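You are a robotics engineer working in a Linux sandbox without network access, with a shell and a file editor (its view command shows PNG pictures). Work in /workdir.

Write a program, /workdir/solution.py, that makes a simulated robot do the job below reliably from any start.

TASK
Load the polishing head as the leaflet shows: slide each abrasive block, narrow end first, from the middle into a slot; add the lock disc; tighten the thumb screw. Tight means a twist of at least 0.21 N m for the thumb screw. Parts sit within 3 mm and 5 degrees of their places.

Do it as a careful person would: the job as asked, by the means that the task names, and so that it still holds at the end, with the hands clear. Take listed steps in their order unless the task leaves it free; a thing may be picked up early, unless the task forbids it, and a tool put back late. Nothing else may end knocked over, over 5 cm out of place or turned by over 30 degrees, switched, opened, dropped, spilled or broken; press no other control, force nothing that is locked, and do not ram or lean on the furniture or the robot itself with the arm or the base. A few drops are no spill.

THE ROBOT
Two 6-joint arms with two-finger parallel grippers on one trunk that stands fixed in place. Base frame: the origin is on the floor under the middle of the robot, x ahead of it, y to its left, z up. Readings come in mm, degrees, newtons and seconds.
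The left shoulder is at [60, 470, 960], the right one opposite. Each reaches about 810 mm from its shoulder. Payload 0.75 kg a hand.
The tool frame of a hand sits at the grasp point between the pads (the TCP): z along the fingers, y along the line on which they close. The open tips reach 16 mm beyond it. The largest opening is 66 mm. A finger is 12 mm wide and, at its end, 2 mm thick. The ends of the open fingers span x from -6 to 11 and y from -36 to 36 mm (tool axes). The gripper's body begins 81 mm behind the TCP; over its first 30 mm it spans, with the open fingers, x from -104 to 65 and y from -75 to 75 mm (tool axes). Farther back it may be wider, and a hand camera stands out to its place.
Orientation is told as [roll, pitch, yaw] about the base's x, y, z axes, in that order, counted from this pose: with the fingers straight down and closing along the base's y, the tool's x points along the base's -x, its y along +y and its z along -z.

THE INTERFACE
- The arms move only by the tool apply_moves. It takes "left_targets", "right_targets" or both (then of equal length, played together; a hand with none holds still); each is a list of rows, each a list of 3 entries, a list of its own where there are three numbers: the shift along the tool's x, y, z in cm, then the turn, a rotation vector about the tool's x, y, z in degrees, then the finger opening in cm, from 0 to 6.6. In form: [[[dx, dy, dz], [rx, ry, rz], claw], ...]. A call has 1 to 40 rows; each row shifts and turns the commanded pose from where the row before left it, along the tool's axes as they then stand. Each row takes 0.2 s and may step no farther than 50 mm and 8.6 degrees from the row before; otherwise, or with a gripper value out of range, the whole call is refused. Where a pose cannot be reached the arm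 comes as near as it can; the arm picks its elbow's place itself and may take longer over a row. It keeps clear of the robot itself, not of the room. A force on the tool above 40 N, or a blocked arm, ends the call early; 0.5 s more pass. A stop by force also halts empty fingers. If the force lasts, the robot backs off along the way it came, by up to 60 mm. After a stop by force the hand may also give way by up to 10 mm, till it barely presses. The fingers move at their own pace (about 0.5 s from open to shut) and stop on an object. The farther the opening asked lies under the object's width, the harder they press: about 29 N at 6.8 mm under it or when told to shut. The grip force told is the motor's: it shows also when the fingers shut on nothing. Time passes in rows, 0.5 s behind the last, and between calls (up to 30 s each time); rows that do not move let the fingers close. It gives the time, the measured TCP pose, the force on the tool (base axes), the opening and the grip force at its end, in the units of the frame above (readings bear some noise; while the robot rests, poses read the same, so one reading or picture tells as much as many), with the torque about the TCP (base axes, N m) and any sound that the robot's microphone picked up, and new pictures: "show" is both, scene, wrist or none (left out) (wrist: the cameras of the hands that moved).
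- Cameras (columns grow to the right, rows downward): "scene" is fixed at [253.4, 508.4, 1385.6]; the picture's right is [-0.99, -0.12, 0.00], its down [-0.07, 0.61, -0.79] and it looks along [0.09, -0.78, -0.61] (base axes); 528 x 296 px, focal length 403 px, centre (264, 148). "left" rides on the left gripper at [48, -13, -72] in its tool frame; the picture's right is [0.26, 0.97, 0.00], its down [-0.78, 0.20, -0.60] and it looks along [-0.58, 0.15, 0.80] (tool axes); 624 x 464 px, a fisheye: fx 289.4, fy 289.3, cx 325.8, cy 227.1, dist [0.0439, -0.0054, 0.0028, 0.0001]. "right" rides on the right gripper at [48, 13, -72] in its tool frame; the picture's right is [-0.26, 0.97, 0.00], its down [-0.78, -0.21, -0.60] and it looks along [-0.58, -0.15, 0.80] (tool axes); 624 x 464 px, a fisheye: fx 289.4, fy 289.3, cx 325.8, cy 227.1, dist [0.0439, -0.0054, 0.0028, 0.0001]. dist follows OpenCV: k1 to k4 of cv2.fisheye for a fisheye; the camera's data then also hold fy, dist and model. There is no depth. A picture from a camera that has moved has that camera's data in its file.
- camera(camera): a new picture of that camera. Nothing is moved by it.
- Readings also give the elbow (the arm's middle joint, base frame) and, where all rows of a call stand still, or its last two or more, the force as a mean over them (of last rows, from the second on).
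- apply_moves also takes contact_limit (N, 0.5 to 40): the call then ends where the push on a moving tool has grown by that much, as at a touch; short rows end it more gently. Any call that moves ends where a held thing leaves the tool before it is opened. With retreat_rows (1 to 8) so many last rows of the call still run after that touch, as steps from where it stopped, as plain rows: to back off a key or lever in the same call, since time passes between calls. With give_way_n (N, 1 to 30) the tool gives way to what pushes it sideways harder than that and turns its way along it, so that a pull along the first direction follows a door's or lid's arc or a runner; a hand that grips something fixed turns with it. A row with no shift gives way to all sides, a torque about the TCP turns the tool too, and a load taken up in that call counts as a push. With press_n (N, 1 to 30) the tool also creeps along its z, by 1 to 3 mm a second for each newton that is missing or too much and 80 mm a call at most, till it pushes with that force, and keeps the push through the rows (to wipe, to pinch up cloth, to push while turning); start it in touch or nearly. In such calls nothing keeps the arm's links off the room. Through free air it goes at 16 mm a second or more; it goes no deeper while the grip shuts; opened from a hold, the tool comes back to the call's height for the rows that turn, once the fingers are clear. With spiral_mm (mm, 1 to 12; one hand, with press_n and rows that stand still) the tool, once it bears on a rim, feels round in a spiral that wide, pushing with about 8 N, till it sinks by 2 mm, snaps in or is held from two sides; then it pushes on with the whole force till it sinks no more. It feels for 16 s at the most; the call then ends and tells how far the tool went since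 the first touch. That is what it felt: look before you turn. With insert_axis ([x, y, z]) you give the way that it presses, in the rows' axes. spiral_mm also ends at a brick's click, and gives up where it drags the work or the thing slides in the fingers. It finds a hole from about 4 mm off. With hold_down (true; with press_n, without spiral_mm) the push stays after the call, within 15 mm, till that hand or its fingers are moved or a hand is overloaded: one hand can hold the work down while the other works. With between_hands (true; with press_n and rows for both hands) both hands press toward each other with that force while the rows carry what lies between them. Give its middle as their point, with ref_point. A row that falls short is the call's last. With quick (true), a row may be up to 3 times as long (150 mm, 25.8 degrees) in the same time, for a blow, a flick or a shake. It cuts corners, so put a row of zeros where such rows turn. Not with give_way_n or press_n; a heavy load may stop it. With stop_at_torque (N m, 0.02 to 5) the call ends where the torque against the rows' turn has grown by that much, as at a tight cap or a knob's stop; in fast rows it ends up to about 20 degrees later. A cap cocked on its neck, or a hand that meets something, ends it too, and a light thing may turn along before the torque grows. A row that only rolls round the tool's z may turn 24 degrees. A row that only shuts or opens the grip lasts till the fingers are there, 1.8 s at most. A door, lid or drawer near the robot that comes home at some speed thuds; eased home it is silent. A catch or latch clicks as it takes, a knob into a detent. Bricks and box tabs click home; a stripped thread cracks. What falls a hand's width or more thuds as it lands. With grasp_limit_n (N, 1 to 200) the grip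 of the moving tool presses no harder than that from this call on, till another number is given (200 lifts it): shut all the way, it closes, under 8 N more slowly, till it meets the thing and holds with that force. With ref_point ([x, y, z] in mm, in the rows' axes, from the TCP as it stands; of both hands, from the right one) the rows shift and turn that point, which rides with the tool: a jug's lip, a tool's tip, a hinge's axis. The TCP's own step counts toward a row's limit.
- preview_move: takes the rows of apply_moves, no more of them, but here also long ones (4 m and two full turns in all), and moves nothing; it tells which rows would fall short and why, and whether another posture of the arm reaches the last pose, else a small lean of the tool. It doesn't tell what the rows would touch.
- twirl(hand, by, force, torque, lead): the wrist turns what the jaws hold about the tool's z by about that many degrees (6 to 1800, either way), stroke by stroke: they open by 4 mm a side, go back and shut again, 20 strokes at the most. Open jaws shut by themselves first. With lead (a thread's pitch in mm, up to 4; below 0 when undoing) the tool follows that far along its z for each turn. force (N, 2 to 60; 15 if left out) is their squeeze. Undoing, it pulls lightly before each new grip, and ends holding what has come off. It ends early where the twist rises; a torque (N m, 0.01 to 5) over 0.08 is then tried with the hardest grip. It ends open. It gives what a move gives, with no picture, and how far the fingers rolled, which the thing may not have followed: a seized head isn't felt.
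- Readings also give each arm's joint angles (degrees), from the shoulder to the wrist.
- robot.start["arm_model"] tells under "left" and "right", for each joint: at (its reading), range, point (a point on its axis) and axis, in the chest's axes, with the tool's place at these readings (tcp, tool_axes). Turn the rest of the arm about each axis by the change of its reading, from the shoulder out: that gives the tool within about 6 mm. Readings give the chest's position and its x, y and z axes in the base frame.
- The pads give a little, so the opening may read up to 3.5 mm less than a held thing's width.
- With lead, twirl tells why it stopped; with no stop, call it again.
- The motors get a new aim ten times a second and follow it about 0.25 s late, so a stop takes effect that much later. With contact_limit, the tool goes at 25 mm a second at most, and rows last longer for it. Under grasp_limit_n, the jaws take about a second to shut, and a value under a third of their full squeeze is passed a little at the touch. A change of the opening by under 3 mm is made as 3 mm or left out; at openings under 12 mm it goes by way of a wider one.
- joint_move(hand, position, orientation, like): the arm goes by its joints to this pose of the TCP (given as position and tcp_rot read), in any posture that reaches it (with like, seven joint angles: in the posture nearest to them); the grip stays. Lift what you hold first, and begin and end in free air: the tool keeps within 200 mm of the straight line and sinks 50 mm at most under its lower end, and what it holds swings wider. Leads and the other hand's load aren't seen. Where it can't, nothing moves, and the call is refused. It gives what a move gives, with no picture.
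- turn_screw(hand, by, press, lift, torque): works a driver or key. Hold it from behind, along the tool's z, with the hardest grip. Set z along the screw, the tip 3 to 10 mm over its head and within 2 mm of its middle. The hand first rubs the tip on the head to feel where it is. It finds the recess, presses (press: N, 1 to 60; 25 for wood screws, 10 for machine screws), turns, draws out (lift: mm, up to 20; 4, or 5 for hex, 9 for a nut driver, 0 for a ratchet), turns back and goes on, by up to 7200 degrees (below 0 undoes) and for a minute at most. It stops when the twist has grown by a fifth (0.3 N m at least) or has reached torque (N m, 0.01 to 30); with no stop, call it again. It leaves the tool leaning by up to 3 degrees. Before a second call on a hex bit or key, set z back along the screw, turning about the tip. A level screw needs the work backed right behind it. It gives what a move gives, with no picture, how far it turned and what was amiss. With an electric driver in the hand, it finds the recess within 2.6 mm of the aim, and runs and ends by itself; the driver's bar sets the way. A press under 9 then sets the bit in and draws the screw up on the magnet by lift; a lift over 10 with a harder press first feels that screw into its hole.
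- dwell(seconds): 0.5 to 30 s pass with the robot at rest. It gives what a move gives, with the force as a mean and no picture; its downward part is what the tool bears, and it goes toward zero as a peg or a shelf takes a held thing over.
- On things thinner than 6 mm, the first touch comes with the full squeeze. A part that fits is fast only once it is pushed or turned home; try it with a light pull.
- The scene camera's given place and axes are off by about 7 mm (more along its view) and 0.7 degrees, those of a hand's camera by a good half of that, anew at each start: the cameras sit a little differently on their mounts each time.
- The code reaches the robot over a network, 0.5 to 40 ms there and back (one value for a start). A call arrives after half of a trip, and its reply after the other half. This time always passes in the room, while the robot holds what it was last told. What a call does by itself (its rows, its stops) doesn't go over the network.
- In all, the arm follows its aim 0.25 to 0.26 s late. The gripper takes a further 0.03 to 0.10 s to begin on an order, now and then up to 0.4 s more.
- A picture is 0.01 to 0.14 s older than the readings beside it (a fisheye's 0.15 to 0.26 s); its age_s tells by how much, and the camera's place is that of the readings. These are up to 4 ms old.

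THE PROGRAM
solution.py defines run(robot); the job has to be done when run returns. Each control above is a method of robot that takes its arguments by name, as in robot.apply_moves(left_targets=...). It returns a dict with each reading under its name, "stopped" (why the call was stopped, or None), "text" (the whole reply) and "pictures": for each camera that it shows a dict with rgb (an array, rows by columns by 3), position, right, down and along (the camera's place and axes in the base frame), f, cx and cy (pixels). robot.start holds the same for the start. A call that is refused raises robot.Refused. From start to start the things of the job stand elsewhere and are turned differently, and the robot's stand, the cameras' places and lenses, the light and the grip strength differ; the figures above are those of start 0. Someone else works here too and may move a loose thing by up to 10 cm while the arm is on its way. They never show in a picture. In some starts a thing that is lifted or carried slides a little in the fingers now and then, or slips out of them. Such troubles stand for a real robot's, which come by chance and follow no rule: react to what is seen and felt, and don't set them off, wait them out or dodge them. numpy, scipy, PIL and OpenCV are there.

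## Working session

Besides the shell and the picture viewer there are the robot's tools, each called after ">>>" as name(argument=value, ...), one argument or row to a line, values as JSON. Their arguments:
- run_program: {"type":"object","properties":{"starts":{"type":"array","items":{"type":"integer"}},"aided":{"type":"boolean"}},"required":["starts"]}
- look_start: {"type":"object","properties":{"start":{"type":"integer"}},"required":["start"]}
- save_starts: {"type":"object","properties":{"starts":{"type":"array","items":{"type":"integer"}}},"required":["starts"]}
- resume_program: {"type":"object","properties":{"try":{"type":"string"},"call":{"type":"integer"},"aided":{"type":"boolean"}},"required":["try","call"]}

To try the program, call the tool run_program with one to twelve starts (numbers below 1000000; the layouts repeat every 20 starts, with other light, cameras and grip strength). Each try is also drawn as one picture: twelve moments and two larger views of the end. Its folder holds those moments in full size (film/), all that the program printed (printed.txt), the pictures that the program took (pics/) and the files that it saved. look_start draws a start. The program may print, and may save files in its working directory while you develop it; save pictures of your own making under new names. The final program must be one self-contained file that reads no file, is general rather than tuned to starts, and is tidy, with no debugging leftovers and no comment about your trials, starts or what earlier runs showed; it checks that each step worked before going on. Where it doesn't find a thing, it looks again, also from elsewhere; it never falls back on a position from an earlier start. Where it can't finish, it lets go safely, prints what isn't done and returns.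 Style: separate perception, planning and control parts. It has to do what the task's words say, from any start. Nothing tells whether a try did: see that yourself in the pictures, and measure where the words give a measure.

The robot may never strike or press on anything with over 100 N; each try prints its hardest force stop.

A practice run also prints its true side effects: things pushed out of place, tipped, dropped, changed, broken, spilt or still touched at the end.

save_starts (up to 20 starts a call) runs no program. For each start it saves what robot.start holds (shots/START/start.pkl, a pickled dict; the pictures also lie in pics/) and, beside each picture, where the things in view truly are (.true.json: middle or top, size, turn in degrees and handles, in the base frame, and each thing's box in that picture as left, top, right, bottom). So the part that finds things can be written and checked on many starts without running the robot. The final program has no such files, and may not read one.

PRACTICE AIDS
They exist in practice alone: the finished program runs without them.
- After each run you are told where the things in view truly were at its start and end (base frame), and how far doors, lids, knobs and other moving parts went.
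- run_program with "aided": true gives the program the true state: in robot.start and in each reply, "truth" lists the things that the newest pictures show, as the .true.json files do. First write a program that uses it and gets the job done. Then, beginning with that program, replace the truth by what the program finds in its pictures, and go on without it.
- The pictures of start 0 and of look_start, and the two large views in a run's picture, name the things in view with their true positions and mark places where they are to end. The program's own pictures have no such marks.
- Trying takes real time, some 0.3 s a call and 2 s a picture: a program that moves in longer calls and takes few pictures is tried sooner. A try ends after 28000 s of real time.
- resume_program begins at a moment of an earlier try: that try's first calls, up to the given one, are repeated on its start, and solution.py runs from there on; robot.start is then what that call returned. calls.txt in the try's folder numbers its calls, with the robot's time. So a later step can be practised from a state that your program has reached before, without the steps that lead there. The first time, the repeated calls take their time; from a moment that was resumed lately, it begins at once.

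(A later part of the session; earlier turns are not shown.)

```bash
cd /workdir && cat src/g_control.py
```

```text
# ======================================================================================
# Control
# ======================================================================================

class Setback(Exception):
    """A step did not work out; it may work at another try."""


class Friction:
    """Kalman filter for how far the joints trail their command.

    A moving joint trails by the centre of its dead band plus or minus half its width. The
    filter also corrects the commanded pose, which is known only roughly after a stop.
    """

    SCATTER = np.array([0.08, 0.15, 0.25, 0.15, 0.25, 0.2])

    def __init__(self):
        self.centre = np.array([0, -0.5, 0.2, 0.2, -0.2, 0])
        self.half = np.array([0.25, 0.75, 0.3, 0.12, 0.1, 0.25])
        self.covariance = np.diag(np.r_[np.zeros(6), np.full(6, 0.3), 0.3 * self.half] ** 2)

    def lead(self, directions):
        return self.centre + directions * self.half

    def doubt_command(self, jacobian):
        self.covariance[:6], self.covariance[:, :6] = 0, 0
        self.covariance[:6, :6] = 0.5 ** 2 * jacobian @ jacobian.T

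    def doubt_load(self):
        self.covariance[6:12, 6:12] += np.diag([0, 0.5, 0.3, 0.1, 0.1, 0]) ** 2

    def learn(self, jacobian, trail, directions, travel):
        """Take in the trail after a free move; returns the correction of the commanded pose."""
        drift = np.r_[np.zeros(6), np.full(6, min(0.03 + 0.01 * travel, 0.25)), np.full(6, 0.005)]
        self.covariance += np.diag(drift ** 2)
        moved = directions != 0
        slopes = np.c_[-inv(jacobian), np.eye(6), np.diag(directions)][moved]
        gain = self.covariance @ slopes.T @ inv(slopes @ self.covariance @ slopes.T + np.diag(self.SCATTER[moved] ** 2))
        change = gain @ (trail - self.lead(directions))[moved]
        self.covariance -= gain @ slopes @ self.covariance
        self.centre = self.centre + change[6:12]
        self.half = np.clip(self.half + change[12:], 0.02, 1.5)
        return nudge(change[:6])


@dataclass
class Load:
    """What a hand holds: a part, its pose in the tool frame, and its width between the pads."""
    part: Part
    pose: np.ndarray
    width: float


class Arm:
    """One arm with its camera. Poses and joint angles are true ones: readings plus offsets."""

    def __init__(self, robot, hand):
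        self.robot, self.hand, self.chain = robot, hand, Chain(hand)
        self.load = None
        self.offsets = np.zeros(6)
        self.friction = Friction()
        self.picture = robot.start["pictures"][hand]
        self.lens = Lens(self.picture)
        self.mount = None
        self.reply = robot.start
        self.opening = self.ajar = FULL_OPENING
        self.restart_command()

    @property
    def reading(self):
        pose = shift(*self.reply[f"{self.hand}_position"])
        pose[:3, :3] = Rotation.from_euler("xyz", self.reply[f"{self.hand}_tcp_rot"], degrees=True).as_matrix()
        return self.chain.inverse(pose @ DOWN @ inv(TCP_IN_TOOL))

    @property
    def joints(self):
        return self.reading + self.offsets

    @property
    def tool(self):
        return self.chain.forward(self.joints)

    @property
    def width(self):
        return self.reply[f"{self.hand}_gripper_width"]

    @property
    def twist(self):
        """Torque that the wrist gives about the tool's z, the joint's own friction included."""
        return -self.tool[:3, 2] @ self.reply[f"{self.hand}_wrist_torque"]

    def slack(self, tool):
        """Degrees left to the nearest joint limit at a pose; negative if out of reach."""
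        joints = self.chain.inverse(tool) - self.offsets
        return min((joints - Chain.LOW).min(), (Chain.HIGH - joints).min())

    def restart_command(self):
        self.command = self.chain.forward(self.reading + self.friction.centre)
        self.friction.doubt_command(self.chain.jacobian(self.reading))

    def send(self, commands, pause, **options):
        """Run the commanded poses as rows, then stand still for pause rows."""
        steps = []
        for goal in commands:
            at, to = self.command @ TCP_IN_TOOL, goal @ TCP_IN_TOOL
            whole = step_between(at, to)
            for parts in range(int(max(norm(whole[:3]) / 48, norm(whole[3:]) / 8.4)) + 1, 0, -1):
                steps.append(step_between(at, to) / parts)
                at = at @ nudge(steps[-1])
            self.command = goal
        rows = [[list(step[:3] / 10), list(step[3:]), self.opening / 10] for step in steps + [np.zeros(6)] * pause]
        for first in range(0, len(rows), 40):
            try:
                self.reply = self.robot.apply_moves(**{f"{self.hand}_targets": rows[first:first + 40]}, **options)
            except self.robot.Refused as refusal:
                self.restart_command()
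                raise Setback(f"a move of the {self.hand} arm was refused: {refusal}")
            if self.reply["stopped"]:
                self.restart_command()
                raise Setback(f"the {self.hand} arm was stopped: {self.reply['stopped']}")

    def follow(self, path, push=None, **options):
        """Run a path of joint angles, each joint led by its dead band.

        In touch with something, push is how far the command lies beyond the path.
        """
        start = self.joints
        at, directions, commands = start.copy(), np.zeros(6), []

        def command(joints):
            if push is not None:
                joints = self.chain.inverse(shift(*push) @ self.chain.forward(joints))
            aim = joints - self.offsets + self.friction.lead(directions)
            return self.chain.forward(np.clip(aim, Chain.LOW - (2, 2, 7, 2, 4, 3), Chain.HIGH + 2))

        for joints in path:
            moving = np.abs(joints - at) > 0.025
            fresh = (moving & (directions == 0)).any()
            directions[moving] = np.sign(joints - at)[moving]
            if fresh:
                commands.append(command(at))
            at[moving] = joints[moving]
            commands.append(command(joints))
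        self.send(commands, 1, **options)
        if push is None:
            crept = self.joints - start
            directions = np.where((directions == 0) & (np.abs(crept) > 0.1), np.sign(crept), directions)
            aim = self.chain.inverse(self.command)
            self.command = self.friction.learn(self.chain.jacobian(aim), aim - self.reading, directions,
                                               np.abs(crept).max()) @ self.command

    def line(self, goal, pace=25.0, push=None):
        self.follow([self.chain.inverse(tool) for tool in straight(self.tool, goal, pace)], push)

    def settle(self, goal, within, weights=(1, 1, 0.6, 1, 1, 1)):
        """Close in on a goal by the readings. Every joint that moves adds scatter, so few do."""
        for _ in range(8):
            joints, tool = self.joints, self.tool
            miss = step_between(tool, goal) * weights
            if norm(miss) < within:
                break
            slopes = np.array([step_between(tool, self.chain.forward(joints + 0.1 * axis)) * weights / 0.1
                               for axis in np.eye(6)]).T
            steps = [np.linalg.lstsq(slopes * used, miss, rcond=None)[0] * used for used in product((0, 1), repeat=6)]
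            step = min(steps[1:], key=lambda step: norm(slopes @ step - miss) ** 2
                       + 0.06 ** 2 * norm(slopes[:, step != 0]) ** 2 + 0.05 * norm(step) ** 2)
            self.follow([joints + 0.6 * step, joints + step])

    def relax(self):
        """Take the load off the motors where the arm stands."""
        self.follow([self.joints], push=np.zeros(3))

    def open(self, opening=None):
        """Open the fingers so far, or as far as they were open before."""
        self.opening = self.ajar = float(opening or self.ajar)
        self.send([], 2)

    def shut(self, force=200):
        self.opening = 0.0
        self.send([], 2, grasp_limit_n=force)

    def snap(self):
        self.send([], 1, show="wrist")
        self.picture = self.reply["pictures"][self.hand]
        return self.picture

    @property
    def held(self):
        """The load as a body in the base frame, in a list."""
        return [(self.load.part.kind.shape, self.tool @ self.load.pose)] if self.load else []

    def view(self):
        return View(self.lens, self.picture, self.tool, self.mount, self.width)

    def look(self):
        self.snap()
        return self.view()



class Wrist:
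    """Turns a knob with a grasp on it, and feels the twist."""

    SEATED, ENOUGH, AIM = 0.11, 0.27, 0.35    # N m
    RUNNING_GRIP = 18                         # N; the pads slip before they can strain the thread

    def __init__(self, arm, grasp):
        self.arm, self.grasp = arm, grasp
        self.rolled = self.friction = self.hardest = 0.0

    def roll(self, angle, push=None):
        """Turn the hand clockwise about the knob's axis."""
        knob = self.arm.tool @ inv(self.grasp.pose)
        self.arm.follow([self.arm.chain.inverse(knob @ turn("z", -share * angle) @ self.grasp.pose)
                         for share in eased(abs(angle) / 8)], push)
        self.rolled += angle

    def feel_friction(self):
        """Read the wrist's own friction while the open hand turns."""
        readings = []
        for _ in range(8):
            self.roll(5)
            readings.append(self.arm.twist)
        self.friction = np.mean(readings[1:])
        note("  friction", np.array(readings))

    def steady_twist(self):
        readings = [self.arm.twist]
        for _ in range(2):
            self.arm.send([], 1)
            readings.append(self.arm.twist)
        return np.mean(readings) - self.friction

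    def stroke(self, length):
        """Grip and turn: briskly while the screw runs free, in small steps once it bears."""
        self.rolled, twist, bearing, felt = 0.0, 0.0, self.hardest > self.SEATED, []
        self.arm.shut(200 if bearing else self.RUNNING_GRIP)
        if abs(self.arm.width - self.grasp.width) > 4:
            raise Setback("the fingers did not shut on the knob")
        while self.rolled < length and twist < self.AIM:
            self.roll(3.5 if bearing else min(25, length - self.rolled), push=(0, 0, -1))
            twist = self.arm.twist - self.friction
            if twist > self.SEATED:
                twist = self.steady_twist()
            felt.append(twist)
            self.hardest = max(self.hardest, twist)
            if bearing != (twist > self.SEATED):
                bearing = not bearing
                self.arm.shut(200 if bearing else self.RUNNING_GRIP)
        note("  stroke", np.array(felt), self.arm.width)
```

```bash
cd /workdir && cat src/h_job.py
```

```text
# ======================================================================================
# The job
# ======================================================================================

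def note(*words):
    pass


class Job:
    def __init__(self, robot):
        self.left, self.right = Arm(robot, "left"), Arm(robot, "right")
        self.scene = self.planner = None
        self.working = self.left
        self.calibrated = self.tight = False
        self.holder_home = None

    # ---- moving and looking ----

    def use(self, arm):
        """Move the other arm out of the way."""
        if self.working is not arm:
            self.go(self.working, rest_pose(self.working))
            self.working = arm
            arm.send([], 1)

    def go(self, arm, goal):
        if self.planner:
            for leg in self.planner.route(arm, goal):
                arm.follow(leg)
        else:
            arm.line(goal, 35.0)

    def look_around(self, arm):
        view = arm.look()
        self.scene.see_parts(view, arm.held)
        return view

    def first_sight(self):
        """Look down from above the workspace until the head is seen."""
        arm = self.right
        self.use(arm)
        x, y, z = arm.chain.shoulder
        for ahead, across in ((340, 320), (420, 320), (300, 440), (420, 180), (260, 260)):
            self.go(arm, shift(x + ahead, y + across, z + 10) @ DOWN)
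            pictures = [arm.picture, arm.snap()]
            arm.mount = find_mount(arm.lens, arm.hand, pictures, arm.width)
            fit = find_head(arm.view(), np.arange(z - 290, z - 100, 15))
            if fit:
                return fit.pose
        raise Setback("the polishing head was not found")

    def get_bearings(self):
        """Look at the head from several sides with each arm, and calibrate the arms by it."""
        head = self.first_sight()
        self.scene = Scene(shift(*head[:3, 3]) @ turn("z", yaw_of(head)))
        self.planner = Planner(self.scene)
        arms, sightings = {arm.hand: arm for arm in (self.right, self.left)}, []
        for hand, arm in arms.items():
            self.use(arm)
            pictures = [arm.picture]
            for stance in ((190, 35, 25, 0), (140, 0, 20, 70), (190, -35, 25, 0), (150, 0, 10, -70), (115, 0, 0, 0),
                           (230, 0, 30, 0), (170, 20, 10, 30), (170, -20, 10, -30)):
                tool = viewpoint(arm, head[:3, 3], *stance)
                if tool is None or sum(sighting[0] == hand for sighting in sightings) == 5:
                    continue
                self.go(arm, tool)
                pictures.append(arm.snap())
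                if arm.mount is None:
                    arm.mount = find_mount(arm.lens, hand, pictures, arm.width)
                view = arm.view()
                fit = find_head(view, head[2, 3] + np.array([-15, 0, 15]))
                if fit:
                    sightings.append((hand, arm.reading, inv(view.camera) @ fit.pose))
            if sum(sighting[0] == hand for sighting in sightings) < 3:
                raise Setback(f"the {hand} camera did not see the head well enough")
        offsets, mounts, head = calibrate({hand: arm.chain for hand, arm in arms.items()},
                                          {hand: arm.mount for hand, arm in arms.items()}, sightings)
        for hand, arm in arms.items():
            arm.offsets, arm.mount = offsets[hand], mounts[hand]
        self.scene = Scene(head)
        self.planner = Planner(self.scene)
        self.calibrated = True
        note("calibrated", offsets, head[:3, 3], yaw_of(head))
        self.survey(self.all_found)

    def all_found(self):
        held = [arm.load.part for arm in (self.left, self.right) if arm.load]
        return all(sum(part.kind is kind for part in self.scene.parts + held) >= self.scene.loose(kind) for kind in KINDS)

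    def survey(self, done):
        """Look round the head, in widening rounds, until done() says that enough has been seen."""
        rounds = [(200, bearing, 0) for bearing in (105, 150, 195, 240, 280)] + [(0, 0, 0)]
        rounds += [(270, bearing, spin) for spin in (40, -40) for bearing in (280, 245, 210, 175, 140, 105, 80)]
        for radius, bearing, spin in rounds:
            if done():
                return True
            target = self.scene.head[:3, 3] + carry(turn("z", bearing), [radius, 0, -PLATE_HEIGHT])
            arm = self.left if target[1] > 0 else self.right
            tool = viewpoint(arm, target, 210, spin=spin)
            if tool is not None:
                self.use(arm)
                self.go(arm, tool)
                self.look_around(arm)
        return done()

    def look_at_head(self, arm):
        view = arm.look()
        if not self.scene.see_head(view, arm.held):
            raise Setback("the head is not in sight")
        return view

    def check_load(self, arm, view):
        """Measure anew how the hand holds its load."""
        load = arm.load
        if abs(arm.width - load.width) > 6:
            raise Setback(f"the {load.part.kind.name} has left the fingers")
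        fit = find_held(view, load.part.kind.shape, load.pose, self.scene.bodies())
        note("  held", step_between(load.pose, inv(view.tool) @ fit.pose), round(fit.score, 2), fit.count, arm.width)
        if fit.score > 0.35:
            load.pose = inv(view.tool) @ fit.pose

    def measure(self, arm):
        """Look at the head and the arm's load; returns the load's pose in the head's frame."""
        view = self.look_at_head(arm)
        if DISCS in self.scene.mounted:
            self.scene.see_mounted(view, DISCS, arm.held)
        self.check_load(arm, view)
        return inv(self.scene.head) @ arm.tool @ arm.load.pose

    def locate(self, part, view):
        """Where a part stands on the head, in the head's frame."""
        seen = fit_part(view, part.kind, part.pose, self.scene.bodies(part))
        if seen is None:
            raise Setback(f"the {part.kind.name} is not where it should be")
        part.update(seen)
        return inv(self.scene.head) @ part.pose

    # ---- handling ----

    def take(self, plan):
        """Look closely, and shut the fingers on the part. False if the scene is not as planned."""
        arm, part, grasp = plan.arm, plan.part, plan.grasp
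        note("take", arm.hand, part.kind.name, part.pose[:3, 3], round(yaw_of(part.pose)), "lead", round(part.lead, 2),
             "spin", round(yaw_of(grasp.pose @ DOWN)), "lean", round(tilt_of(grasp.pose @ DOWN)), plan.spot is not None and plan.spot[:2, 3])
        self.use(arm)
        self.go(arm, shift(z=HOVER) @ part.pose @ grasp.pose)
        arm.open(grasp.opening)
        for rise, within in ((HOVER, 15), (0, 5)):
            expected = part.pose
            view = self.look_around(arm) if rise else arm.look()
            seen = part in self.scene.parts and fit_part(view, part.kind, part.pose, self.scene.bodies(part))
            if seen:
                part.update(seen)
            moved = step_between(expected, part.pose)
            note("  seen", bool(seen), moved, round(part.lead, 2))
            if not seen or norm(moved) > within or self.planner.cost(arm, grasp, part.pose, part, -1) == np.inf:
                if not rise:
                    arm.line(shift(z=HOVER) @ arm.tool)
                if not seen:
                    self.planner.failed.append(grasp)
                return False
            arm.line(part.pose @ grasp.pose, 15.0)
            arm.settle(part.pose @ grasp.pose, 1.5 if rise else 0.9)
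        arm.shut()
        held = inv(arm.tool) @ part.pose
        note("  shut", arm.width, step_between(inv(grasp.pose), held))
        if abs(arm.width - grasp.width) > 5:
            self.planner.failed.append(grasp)
            raise Setback(f"the fingers did not shut on the {part.kind.name}")
        self.scene.parts.remove(part)
        self.planner.failed.clear()
        arm.friction.doubt_load()
        arm.load = Load(part, shift(y=-carry(held, grasp.pose[:3, 3])[1]) @ held, arm.width)
        return True

    def release(self, arm):
        """Let go of the load where it is, and lift the hand clear. Returns the part."""
        part = arm.load.part
        part.pose = arm.tool @ arm.load.pose
        arm.relax()
        arm.load = None
        arm.open()
        arm.friction.doubt_load()
        self.scene.parts.append(part)
        arm.line(shift(z=HOVER) @ arm.tool, 15.0)
        return part

    def set_down(self, arm, spot):
        """Stand the held part on the table, and see that it is there."""
        self.go(arm, shift(z=20) @ spot @ inv(arm.load.pose))
        self.check_load(arm, self.look_around(arm))
        goal = spot @ inv(arm.load.pose)
        if arm.slack(goal) < -1.5 or self.planner.clearance(goal, arm.width, load=arm.load) < -5:
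            raise Setback("the place on the table cannot be used")
        arm.line(goal, 6.0, push=(0, 0, -4))
        note("  down", step_between(goal, arm.tool))
        self.release(arm).pose = spot
        self.look_around(arm)

    def put_aside(self, arm):
        """Stand the held part on any free spot, so that it can be taken anew."""
        spots = self.planner.free_spots(arm.load.part, [arm, self.right])[:40:2]
        spot = self.planner.handiest(arm, [pose for spot in spots for pose in any_way_round(spot, 30)])
        if spot is None:
            raise Setback("no place was found for the held part")
        self.set_down(arm, spot)

    def fetch(self, kind, takers, goals):
        """Get a part of a kind into a taker's hand; returns the arm and the handiest of the goals on the head."""
        scene, planner = self.scene, self.planner
        for _ in range(10):
            arm, poses = self.working, [scene.head @ goal for goal in goals]
            if arm.load:
                pose = planner.handiest(arm, poses) if arm in takers and arm.load.part.kind is kind else None
                if pose is not None:
                    return arm, inv(scene.head) @ pose
                self.put_aside(arm)
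            if not self.survey(lambda: scene.of_kind(kind)):
                raise Setback(f"no {kind.name} was found")
            parts = list(filter(scene.is_on_plate, scene.of_kind(kind))) or scene.of_kind(kind)
            plan = planner.fetch((self.left, self.right), takers, parts, poses)
            if plan is None and kind is SCREWS:
                plan = self.borrow_holder(parts[0], poses)
            if plan is None:
                raise Setback(f"no {kind.name} is within reach")
            if self.take(plan) and plan.spot is not None:
                self.set_down(plan.arm, plan.spot)
        raise Setback(f"no {kind.name} could be taken")

    def borrow_holder(self, screw, goals):
        """Plan for bringing the screw over in its holder, or None."""
        for holder in self.scene.of_kind(HOLDERS):
            if apart(holder.pose, screw.pose) < 5:
                self.scene.parts.remove(screw)
                if self.holder_home is None:
                    self.holder_home = holder.pose
                return self.planner.bring_holder(self.left, self.right, holder, goals)
        return None

    def tool_for(self, arm, place):
        """The tool's pose that puts the arm's load at a place in the head's frame."""
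        tool = self.scene.head @ place @ inv(arm.load.pose)
        if arm.slack(tool) < -2.5:
            raise Setback("the part lies in the fingers so that its place is out of reach")
        return tool

    def hover(self, arm, place, height):
        """Carry the load to above a place on the head, and look."""
        self.go(arm, self.tool_for(arm, shift(z=height) @ place))
        note("  above", step_between(place, self.measure(arm)))

    def align(self, arm, place, across, upward=2.0, turned=2.0):
        """Bring the load to a place in the head's frame, by sight. Less is asked for at each further try."""
        for leeway in (1, 1, 1.2, 1.5, 2):
            goal = self.tool_for(arm, place)
            arm.line(goal, 8.0)
            arm.settle(goal, 0.7 * across * leeway)
            miss = step_between(place, self.measure(arm))
            note("  aligned", miss)
            if max(norm(miss[:2]) / across, abs(miss[2]) / upward, norm(miss[3:]) / turned) < leeway:
                return
        raise Setback("the part could not be lined up")

    # ---- the blocks ----

    def load_block(self):
        angle = next(angle for angle in slot_angles(self.scene.head) if angle not in self.scene.filled)
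        for block, slot in product(self.scene.of_kind(BLOCKS), range(0, 360, 60)):
            if slot not in self.scene.filled and stands_before(inv(self.scene.head) @ block.pose, slot):
                return self.slide_home(block, slot)
        return self.slide_home(self.place_block(angle), angle)

    def place_block(self, angle):
        """Stand a block in the middle of the head, with its narrow end toward a slot."""
        arm, place = self.fetch(BLOCKS, [self.right], [in_slot(angle, SLIDE_START)])
        self.hover(arm, place, 35)
        self.align(arm, shift(z=4) @ place, 1.8, 3, 3)
        arm.line(self.tool_for(arm, shift(z=-1.5) @ place), 3.0, push=(0, 0, 0))
        note("  down", step_between(place, inv(self.scene.head) @ arm.tool @ arm.load.pose))
        block = self.release(arm)
        block.pose, block.lead = self.scene.head @ place, 1.0
        return block

    def slide_home(self, block, angle):
        """Push a block that stands before or in its slot up to the stop."""
        arm, scene = self.right, self.scene
        radius = apart(block.pose, scene.head)
        ends = [scene.head @ in_slot(angle, r) for r in (radius - RUN_UP, SEAT_RADIUS + 3)]
        pushes = self.planner.suited(arm, PUSHES, ends, block, max)
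        if not pushes:
            raise Setback("the slot is out of reach")
        push = pushes[0][1]
        note("  push", pushes[0][0], step_between(np.eye(4), push.pose @ DOWN))

        def tool_at(radius, height=0.0):
            return scene.head @ in_slot(angle, radius, height) @ push.pose

        def see_radius():
            seen = self.locate(block, self.look_at_head(arm))
            note("  block", step_between(in_slot(angle, SEAT_RADIUS), seen))
            if not stands_before(seen, angle):
                raise Setback("the block does not stand in line with its slot")
            return norm(seen[:2, 3])

        self.use(arm)
        self.go(arm, tool_at(radius - RUN_UP, 35))
        arm.open(push.opening)
        radius = see_radius()
        for beyond in (3, 6, 9):
            if radius > SEAT_RADIUS - 1:
                break
            arm.settle(tool_at(radius - RUN_UP, 35), 2.5)
            arm.line(tool_at(radius - RUN_UP, 2), 10.0)
            arm.settle(tool_at(see_radius() - RUN_UP, 2), 1.8)
            arm.line(tool_at(SEAT_RADIUS + beyond, -1), 5.0, push=(0, 0, 0))
            note("  pushed", step_between(in_slot(angle, SEAT_RADIUS), inv(scene.head) @ arm.tool @ inv(push.pose)), arm.reply["right_force"])
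            block.pose = scene.head @ in_slot(angle, SEAT_RADIUS - 1)
            arm.line(tool_at(SEAT_RADIUS - RUN_UP), 5.0)
            arm.line(tool_at(SEAT_RADIUS - RUN_UP, 35), 12.0)
            radius = see_radius()
        if radius < SEAT_RADIUS - 1.5:
            raise Setback("the block did not slide home")
        scene.parts.remove(block)
        scene.filled += (angle,)

    # ---- the disc and the screw ----

    def add_disc(self):
        arm, place = self.fetch(DISCS, [self.right], any_way_round(np.eye(4)))
        self.hover(arm, place, 60)
        for height, across in ((44, 1.3), (10, 1.0), (0.5, 0.7)):
            self.align(arm, shift(z=height) @ place, across, 1.5)
        disc = self.release(arm)
        seen = self.locate(disc, self.look_at_head(arm))
        note("  disc", step_between(place, seen))
        if norm(seen[:2, 3]) > 3 or seen[2, 3] > 2:
            raise Setback("the disc does not lie flat between the blocks")
        self.scene.parts.remove(disc)
        self.scene.mounted[DISCS] = seen

    def add_screw(self):
        """Stand the screw in the disc's hole."""
        scene = self.scene
        arm, place = self.fetch(SCREWS, [self.left, self.right], any_way_round(shift(z=SHANK_LENGTH + 6), 10))
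        place = shift(z=-6) @ place

        def over_disc(height, aside=(0, 0)):
            return shift(*scene.mounted[DISCS][:2, 3] + aside, height) @ place

        self.hover(arm, place, HUB_HEIGHT + 30)
        for aside in ((0, 0), (0, 0), *circle(1.6, 6)):
            self.align(arm, over_disc(HUB_HEIGHT + 4, aside), 1.2, turned=2.5)
            arm.line(self.tool_for(arm, over_disc(5, aside)), 4.0, push=(0, 0, 0))
            tip = self.measure(arm)[2, 3] - SHANK_LENGTH
            note("  tip", tip)
            if tip < HUB_HEIGHT - 4:
                break
        else:
            raise Setback("the screw did not go into the disc's hole")
        arm.line(self.tool_for(arm, shift(z=-5) @ place), 4.0, push=(0, 0, 0))
        note("  down", step_between(place, self.measure(arm)))
        screw = self.release(arm)
        screw.pose = scene.head @ over_disc(0)
        seen = self.locate(screw, self.look_at_head(arm))
        note("  screw", step_between(place, seen))
        if norm(seen[:2, 3]) > 4.5 or seen[2, 3] > SHANK_LENGTH + 3:
            raise Setback("the screw does not stand in the disc's hole")
        scene.parts.remove(screw)
        scene.mounted[SCREWS] = seen

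    def tighten(self):
        """Turn the knob clockwise, stroke by stroke, until the wrist feels it tight."""
        arm, scene = self.right, self.scene

        def knob():
            x, y, z = scene.head[:3, 3]
            return shift(x, y, z + scene.mounted[SCREWS][2, 3]) @ turn("z", bearing_of(arm, scene.head[:3, 3]))

        def see_knob():
            if not scene.see_mounted(self.look_at_head(arm), SCREWS):
                raise Setback("the screw is not in its place")
            note("  knob", scene.mounted[SCREWS][:3, 3])
            return scene.mounted[SCREWS][2, 3]

        grasp, half = self.planner.stroke(arm, knob())
        if grasp is None:
            raise Setback("the knob is out of reach")
        self.use(arm)
        self.go(arm, shift(z=HOVER) @ knob() @ turn("z", half) @ grasp.pose)
        arm.open(grasp.opening)
        wrist = Wrist(arm, grasp)
        wrist.feel_friction()
        wrist.roll(-wrist.rolled)
        see_knob()
        arm.line(knob() @ turn("z", half) @ grasp.pose, 10.0)
        for _ in range(1500 // half):
            see_knob()
            arm.settle(knob() @ turn("z", half) @ grasp.pose, 1.0)
            wrist.stroke(2 * half)
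            arm.open()
            if wrist.hardest > Wrist.ENOUGH:
                break
            wrist.roll(-wrist.rolled)
        arm.line(shift(z=HOVER) @ arm.tool, 15.0)
        if wrist.hardest < Wrist.ENOUGH or see_knob() > HUB_HEIGHT + 3.5:
            raise Setback("the screw did not come tight on the disc")
        self.tight = True

    def return_holder(self):
        scene, home, arm = self.scene, self.holder_home, self.left
        if not self.survey(lambda: arm.load or scene.of_kind(HOLDERS)):
            raise Setback("the screw holder was not found")
        if not arm.load:
            holder = min(scene.of_kind(HOLDERS), key=lambda part: apart(part.pose, home))
            if apart(holder.pose, home) < 12 and abs(wrap(yaw_of(holder.pose) - yaw_of(home))) < 10:
                self.holder_home = None
                return
            suited = self.planner.suited(arm, GRASPS[HOLDERS], [home], holder)
            grasp = self.planner.best(arm, suited, holder.pose, holder)[1]
            if grasp is None or not self.take(Plan(arm, holder, grasp)):
                raise Setback("the screw holder could not be taken")
        self.set_down(arm, home)

    # ---- the whole ----

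    def open_steps(self):
        """What is still to do, in order: a description and a method for each step."""
        if not self.calibrated:
            return [("finding the head, and all that follows", self.get_bearings)]
        scene = self.scene
        steps = [("sliding a block into its slot", self.load_block)] * scene.loose(BLOCKS)
        steps += [("adding the lock disc", self.add_disc)] * scene.loose(DISCS)
        steps += [("setting in the thumb screw", self.add_screw)] * scene.loose(SCREWS)
        steps += [("tightening the thumb screw", self.tighten)] * (not self.tight)
        return steps + [("putting the screw holder back", self.return_holder)] * (self.holder_home is not None)

    def come_clear(self):
        """Open an empty hand, and lift it above the parts."""
        arm = self.working
        arm.send([], 3)
        if arm.load and abs(arm.width - arm.load.width) > 6:
            arm.load = None
            arm.friction.doubt_load()
        if not arm.load:
            arm.open()
        if self.calibrated:
            arm.line(shift(z=max(0.0, self.scene.table + 120 - arm.tool[2, 3])) @ arm.tool, 12.0)

    def recover(self, setbacks):
        """Come clear after so many setbacks in a row, and see how things stand."""
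        self.come_clear()
        if not self.calibrated:
            return
        arm = self.working
        self.look_around(arm)
        if arm.load and setbacks % 2 == 0:
            self.put_aside(arm)
        if not arm.load:
            self.survey(self.all_found)

    def work(self):
        setbacks = 0
        for _ in range(40):
            if setbacks > 6 or not self.open_steps():
                break
            try:
                if setbacks:
                    self.recover(setbacks)
                self.open_steps()[0][1]()
                setbacks = 0
            except Setback as setback:
                print(f"Setback: {setback}")
                setbacks += 1

    def withdraw(self):
        """Set down what is still held, and take the hands away."""
        arm = self.working
        for step in (self.come_clear, lambda: arm.load and self.put_aside(arm), lambda: self.go(arm, rest_pose(arm))):
            try:
                step()
            except Setback as setback:
                print(f"Setback: {setback}")


def run(robot):
    job = Job(robot)
    job.work()
    job.withdraw()
    for description, _ in job.open_steps():
        print(f"Not done: {description}")
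```

```bash
cd /workdir && ls && ls dev && cat dev/build.sh dev/dbg.py dev/resume.sh dev/tr_go.py dev/tr_rec.py dev/util.py dev/notes.py dev/t29.py
```

```text
dev
pics
runs
shots
solution.py
src
start0
base.py
build.sh
c1.py
c10.py
c2.py
c3.py
c4.py
c5.py
c6.py
c7.py
c8.py
c9.py
calib.py
cam.py
dbg.py
exp1.py
exp2.py
exp3.py
exp4.py
exp5.py
head_fit.pkl
mont.py
notes.py
resume.sh
slips.py
sol.py
state.py
t1.py
t10.py
t11.py
t12.py
t13.py
t14.py
t15.py
t16.py
t17.py
t18.py
t19.py
t2.py
t20.py
t21.py
t22.py
t23.py
t24.py
t25.py
t26.py
t27.pkl
t27.py
t28.py
t29.py
t3.pkl
t3.py
t4.pkl
t4.py
t5.py
t6.py
t7.py
t8.py
t9.pkl
t9.py
tr1.py
tr2.py
tr3.py
tr4.py
tr5.py
tr6.py
tr_a.py
tr_b.py
tr_go.py
tr_rec.py
trace.py
util.py
#!/bin/bash
# usage: build.sh [extra files appended for development]
cd /workdir; cat src/[a-z]_*.py > dev/sol.py; cat dev/sol.py "$@" > solution.py

# ---- development only ----
import pickle, time
np.set_printoptions(suppress=True, linewidth=200, precision=2)
VERBOSE = False; LOG = []; JOB = []; STATES = {}; PENDING = [None]
KN = {k.name: k for k in KINDS}
def dump(job):
    if job.scene is None: return None
    S = job.scene
    d = dict(filled=S.filled, working=job.working and job.working.hand, head=S.head, table=S.table, mounted=[(k.name, b) for k, b in S.mounted.items()],
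             parts=[(p.kind.name, p.pose, p.lead) for p in S.parts], places=list(S.places), job={k: v for k, v in vars(job).items() if k in ('calibrated', 'tight', 'holder_home')})
    for a in (job.left, job.right):
        d[a.hand] = dict(offsets=a.offsets, mount=a.mount, opening=a.opening, ajar=a.ajar, friction=dict(vars(a.friction)), lens=dict(vars(a.lens)), command=getattr(a, 'before', None) if getattr(a, 'before', None) is not None else a.command,
                         load=a.load and (a.load.part.kind.name, a.load.pose, a.load.width))
    return pickle.dumps(d)
def restore(robot, blob):
    d = pickle.loads(blob)
    pics = robot.start.setdefault('pictures', {})
    for h in ('left', 'right'):
        if not pics.get(h): pics[h] = dict(f=289.4, fy=289.3, cx=325.8, cy=227.1, dist=[0, 0, 0, 0], rgb=np.ones((464, 624, 3), 'uint8'))
    job = Job(robot); S = job.scene = Scene(d['head']); job.planner = Planner(S); job.calibrated = True; vars(job).update(d.get('job', {}))
    S.table = d['table']; S.places = d['places']
    if 'job' in d:
        S.mounted = {KN[a]: b for a, b in d['mounted']}; S.parts = [Part(KN[a], b, c) for a, b, c in d['parts']]; S.filled = d['filled']
    else:
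        S.filled = d.get('filled') or tuple(round(yaw_of(b)) % 360 for a, b in d['mounted'])
        for a, b, c in d['parts']:
            S.parts += [Part(KN[a], b, c)] if a in KN else [Part(HOLDERS, b), Part(SCREWS, b @ shift(z=28))]
    for a in (job.left, job.right):
        e = d[a.hand]; a.offsets, a.mount, a.opening, a.command = e['offsets'], e['mount'], e['opening'], e['command']; a.ajar = e.get('ajar', 60)
        vars(a.friction).update(e['friction']); vars(a.lens).update(e['lens'])
        a.load = e['load'] and Load(Part(KN[e['load'][0]], np.eye(4)), *e['load'][1:])
        if d['working'] == a.hand: job.working = a
    return job
_init = Job.__init__
def _spy_init(self, robot):
    _init(self, robot); JOB[:] = [self]
Job.__init__ = _spy_init
class Spy:
    def __init__(s, robot):
        s._r = robot; s.n = 0; s.start = robot.start; s.Refused = robot.Refused; s.truth = robot.start.get('truth'); s.last = robot.start
    def __getattr__(s, name):
        f = getattr(s._r, name)
        def call(**kw):
            o = f(**kw); s.n += 1; s.last = o
            if o.get('truth'): s.truth = o['truth']
            if o.get('stopped'): print(f'  #{s.n} STOP', o['stopped'])
            for line in o['text'].splitlines():
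                if line.startswith(('sound', 'heard', 'note')) or 'thud' in line or 'click' in line or 'crack' in line or 'short' in line: print(f'  #{s.n} TEXT', line[:200])
            LOG.append(('call', s.n, name, {k: v for k, v in kw.items() if 'targets' not in k}, {k: v for k, v in o.items() if k not in ('pictures', 'truth')}, list(o.get('pictures') or ())))
            if JOB: STATES[s.n - 1] = PENDING[0]
            return o
        def outer(**kw):
            if JOB: PENDING[0] = dump(JOB[0])
            return call(**kw)
        return outer
_view = Arm.view
def _spy_view(self):
    v = _view(self); v.n = self.robot.n
    LOG.append(('view', self.robot.n, self.hand, v.tool, self.mount, self.width, self.reading, self.robot.truth))
    return v
Arm.view = _spy_view
_follow = Arm.follow
def _spy_follow(self, path, push=None, **kw):
    a = self.tool
    try: return _follow(self, path, push, **kw)
    finally:
        if len(path): LOG.append(('move', self.robot.n, self.hand, a, self.chain.forward(path[-1]), self.tool, push, dict(vars(self.friction))))
Arm.follow = _spy_follow
_see = Scene.see_head
def _spy_see(self, view, held=()):
    a = self.head; r = _see(self, view, held); LOG.append(('head', view.n, a, self.head, [f for f in FITS if f[2] > 20][-1:])); return r
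FITS = []
_fit = View.fit
def _spy_fit(self, shape, *a, **k):
    f = _fit(self, shape, *a, **k); FITS[:] = [(round(f.score, 2), f.count, len(shape.solids))]; return f
View.fit = _spy_fit
Scene.see_head = _spy_see
_learn = Friction.learn
def _spy_learn(self, jacobian, trail, directions, travel):
    c = _learn(self, jacobian, trail, directions, travel)
    LOG.append(('learn', JOB[0].right.robot.n, 'right' if self is JOB[0].right.friction else 'left', jacobian, trail, directions, travel, c)); return c
Friction.learn = _spy_learn
_run = run
def run(robot):
    import traceback
    spy = Spy(robot); t = time.process_time()
    try: globals().get('trial', _run)(spy)
    except Exception: print(traceback.format_exc()[-1200:])
    print('calls', spy.n, 'robot time', spy.last['time_s'], 'cpu', round(time.process_time() - t))
    STATES[spy.n] = dump(JOB[0]); pickle.dump(LOG, open('log.pkl', 'wb')); pickle.dump(STATES, open('states.pkl', 'wb'))
def note(*w):
    if w[0] == '!!' or VERBOSE: print(JOB[0].right.robot.n, ' '.join(str(x) for x in w))
    LOG.append(('note', ' '.join(str(x) for x in w)))
_Setback_init = Setback.__init__
def _sb(self, *a): Exception.__init__(self, *a); note('!!', *a)
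Setback.__init__ = _sb

_send = Arm.send
def _spy_send(self, *a, **k):
    self.before = self.command
    try: return _send(self, *a, **k)
    finally: self.before = None
Arm.send = _spy_send
#!/bin/bash
# usage: resume.sh RUN CALL trialfile
cd /workdir; python - "$1" "$2" > dev/state.py <<'P'
import pickle,sys
print('STATE =',repr(pickle.load(open(f'/workdir/runs/{sys.argv[1]}/states.pkl','rb'))[int(sys.argv[2])]))
P
dev/build.sh dev/dbg.py dev/state.py "$3"
def trial(robot):
    job = restore(robot, STATE)
    job.work(); job.withdraw()
    for description, _ in job.open_steps(): print("Not done:", description)
def trial(robot):
    job = restore(robot, STATE)
    job.recover(1)
    job.work(); job.withdraw()
    for description, _ in job.open_steps(): print("Not done:", description)
from sol import *
import pickle,json,time
from PIL import Image
np.set_printoptions(suppress=True,linewidth=200,precision=2)
import glob,functools,os
@functools.cache
def load(run):
    L=pickle.load(open(f'/workdir/runs/{run}/log.pkl','rb'))
    if len(L[0])==5:
        V={l[1]:l[2] for l in L if l[0]=='view'};L=[l+([V.get(l[1])],) if l[0]=='call' else l for l in L]
    return L
@functools.cache
def files(run,hand):
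    fs=sorted(glob.glob(f'/workdir/runs/{run}/pics/*_{hand}.png'),key=lambda f:int(os.path.basename(f).split('_')[0]))
    ns=[0]+[l[1] for l in load(run) if l[0]=='call' and hand in l[5]]
    if len(fs)<len(ns): fs=fs[:1]+fs
    return dict(zip(ns,fs[:1]+fs[len(fs)-len(ns)+1:]))
def pic(run,n,hand):
    F=files(run,hand);f=F[max(k for k in F if k<=n)]
    d=dict(f=289.4,fy=289.3,cx=325.8,cy=227.1,dist=[0.0439,-0.0054,0.0028,0.0001]);d['rgb']=np.array(Image.open(f).convert('RGB'));return d
def overlay(rgb,view,bodies,scale=2,others=(),gamma=.7):
    im=cv2.resize((255*(rgb/255.)**gamma).astype('uint8'),None,fx=scale,fy=scale,interpolation=cv2.INTER_CUBIC)
    for k,(shape,pose) in enumerate(bodies):
        i,_=view.outline(shape,pose,list(others)+[b for j,b in enumerate(bodies) if j!=k])
        for u in view.project(carry(pose,shape.points[i])): cv2.circle(im,tuple(np.round((u+.5)*scale*16-8).astype(int)),12,(255,0,0),-1,cv2.LINE_AA,4)
    return im
def crop(im,view,p,half,scale=2):
    u=(view.project(np.array(p,float))*scale).astype(int).clip(0,[624*scale,464*scale])+half
    return np.pad(im,((half,half),(half,half),(0,0)))[u[1]-half:u[1]+half,u[0]-half:u[0]+half][::-1,::-1]
def save(ims,cols,f='/workdir/pics/m.png'):
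    ims=list(ims)
    while len(ims)%cols: ims.append(0*ims[0])
    Image.fromarray(np.vstack([np.hstack(ims[i:i+cols]) for i in range(0,len(ims),cols)])).save(f)
def states(run): return pickle.load(open(f'/workdir/runs/{run}/states.pkl','rb'))
def getview(run,n):
    l=[l for l in load(run) if l[0]=='view' and l[1]==n][0]
    _,n,hand,tool,mount,width,reading,truth=l
    ST=states(run);S=pickle.loads(ST[n])
    p=pic(run,n,hand);lens=Lens(p);vars(lens).update(S[hand]['lens'])
    return p,View(lens,p,tool,mount,width),S,hand
from util import *
import sys
run=sys.argv[1];a=int(sys.argv[2]) if len(sys.argv)>2 else 0;b=int(sys.argv[3]) if len(sys.argv)>3 else 9999
n=0
for l in load(run):
    if l[0]=='call': n=l[1]
    if not a<=n<=b: continue
    if l[0]=='note': print(n,l[1])
    if l[0]=='call' and l[4].get('stopped'): print(n,'STOP',l[4]['stopped'])
from util import *
import sys
KN={k.name:k for k in KINDS}
ims=[]
for a in sys.argv[1:]:
    run,n=a.split(':');n=int(n)
    p,v,S,hand=getview(run,n)
    filled=tuple(S['filled']);B=[(head_shape(filled),S['head'])]+[(KN[k].shape,S['head']@b) for k,b in S['mounted']]+[(KN[k].shape,b) for k,b,_ in S['parts']]
    ld=S[hand]['load']
    if ld: B.append((KN[ld[0]].shape,v.tool@ld[1]))
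    im=overlay(p['rgb'],v,B,scale=3,gamma=.6)
    ims.append(crop(im,v,v.tool[:3,3]+[0,0,-20],300,3))
save(ims,3)
```

```bash
cd /workdir && dev/build.sh && cd dev && python notes.py 028_start5 | grep -n -i -A45 "take.*thumb" | head -90; cat trace.py
```

```text
119:400 take right thumb screw [346.87 -11.81 746.39] 16 lead 0.0 spin 40 lean 20 False
120-405   seen True [ 1.07 -0.09  2.25  0.01  0.03 -0.  ] 0.0
121-409   seen True [-0.04 -0.03 -0.17 -0.05  0.01 -0.  ] 0.0
122-414   shut 30.0 [-0.47 -0.53 -0.22 -0.09  0.15 -0.18]
123-418   held [ 1.43  1.01 -0.47  0.69 -0.7   0.02] 0.61 165 30.0
124-418   above [ 0.12  7.77 52.18  1.34 -0.72  0.14]
125-425   held [-0.12 -0.07  0.09  0.04 -0.03  0.  ] 0.65 180 30.0
126-425   aligned [ 0.14 -0.53 -0.12 -0.73 -0.04 -0.2 ]
127-427   held [-0.08 -0.1   0.06 -0.48  0.49  0.04] 0.62 176 30.0
128-427   tip 19.343694343678663
129-437   held [-0.07 -0.05  0.03 -0.17  0.24  0.03] 0.62 177 30.0
130-437   aligned [ 0.46  0.03  0.14 -0.75  0.24 -0.24]
131-439   held [-0.05 -0.07  0.13 -0.42  0.32  0.03] 0.62 173 30.0
132-439   tip 19.431778567172906
133-444   held [ 0.03  0.04 -0.1   0.01  0.04  0.08] 0.62 178 30.0
134-444   aligned [ 0.33  0.81 -0.66 -0.14 -0.01  0.05]
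135-446   held [-0.03 -0.04  0.07 -0.1   0.05  0.05] 0.63 173 30.0
136-446   tip 19.422442324012657
137-449   held [-0.01 -0.   -0.03  0.1  -0.09  0.03] 0.63 177 30.0
138-449   aligned [ 0.04  0.02  0.19  0.   -0.08 -0.01]
139-451   held [ 0.03  0.01  0.03 -0.07  0.05  0.06] 0.59 172 30.0
140-451   tip 19.380052201276307
141-460   held [-0.03 -0.01 -0.03 -0.02  0.09  0.07] 0.64 177 30.0
142-460   aligned [-0.01  0.28  0.27  0.02  0.12 -0.09]
143-462   held [-0.02 -0.02  0.08 -0.03 -0.    0.05] 0.62 176 30.0
144-462   tip 19.430743597628457
145-464   held [-0.    0.02 -0.05  0.07 -0.05  0.02] 0.63 175 30.0
146-464   aligned [ 0.23  0.68 -0.09  0.02 -0.15 -0.02]
147-466   held [ 0.   -0.03  0.02 -0.06  0.1   0.05] 0.61 174 30.0
148-466   tip 19.36362406514406
149-468   held [ 0.01  0.03 -0.06  0.01  0.02  0.01] 0.66 176 30.0
150-468   aligned [ 0.4   0.4   0.24  0.02 -0.15  0.29]
151-470   held [-0.05 -0.04  0.07 -0.06  0.08  0.01] 0.66 175 30.0
152-470   tip 18.98160205510954
153-480   held [ 0.07  0.06 -0.11  0.06 -0.    0.05] 0.61 173 30.0
154-480   aligned [0.2  0.44 0.98 0.3  0.43 0.18]
155-482   held [-0.05 -0.03  0.1  -0.06  0.01  0.  ] 0.64 174 30.0
156-482   tip 19.413587291464083
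157-482 !! the screw did not go into the disc's hole
158-488   held [ 0.13  0.02 -0.13  0.08 -0.2   0.08] 0.6 167 30.0
159-488   above [ 1.63 -0.59 52.84  0.9  -0.11  0.46]
160-490   held [ 0.03  0.   -0.09 -0.03 -0.01  0.03] 0.57 176 30.0
161-490   aligned [-0.35 -0.48 -0.66 -0.19  0.01  0.1 ]
162-492   held [-0.55 -0.44  0.29 -1.22  1.28  0.1 ] 0.47 155 30.0
163-492   tip 7.613805863960785
164-494   held [ 0.2   0.16 -0.11  0.37 -0.26  0.03] 0.51 152 30.0
from util import *
import sys
run=sys.argv[1];a=int(sys.argv[2]) if len(sys.argv)>2 else 0;b=int(sys.argv[3]) if len(sys.argv)>3 else 9999
n=0;C={}
for l in load(run):
    if l[0]=='call': n=l[1];C=l
    if not a<=n<=b: continue
    if l[0]=='note': print(n,l[1])
    if l[0]=='call' and l[2]!='apply_moves': print(n,l[2],l[3],l[4]['text'][:300])
    if l[0]=='move':
        _,_,hand,s,g,t,push,fr=l
        print(n,'      move',hand[0],g[:3,3]-s[:3,3],'miss',t[:3,3]-g[:3,3],g[:3,:3]@step_between(g,t)[3:],'F',C[4][hand+'_force'],'' if push is None else 'push')
    if l[0]=='head': print(n,'      head',l[3][:3,3],l[2][:3,:3]@step_between(l[2],l[3])[:3],l[2][:3,:3]@step_between(l[2],l[3])[3:],l[4:])
```

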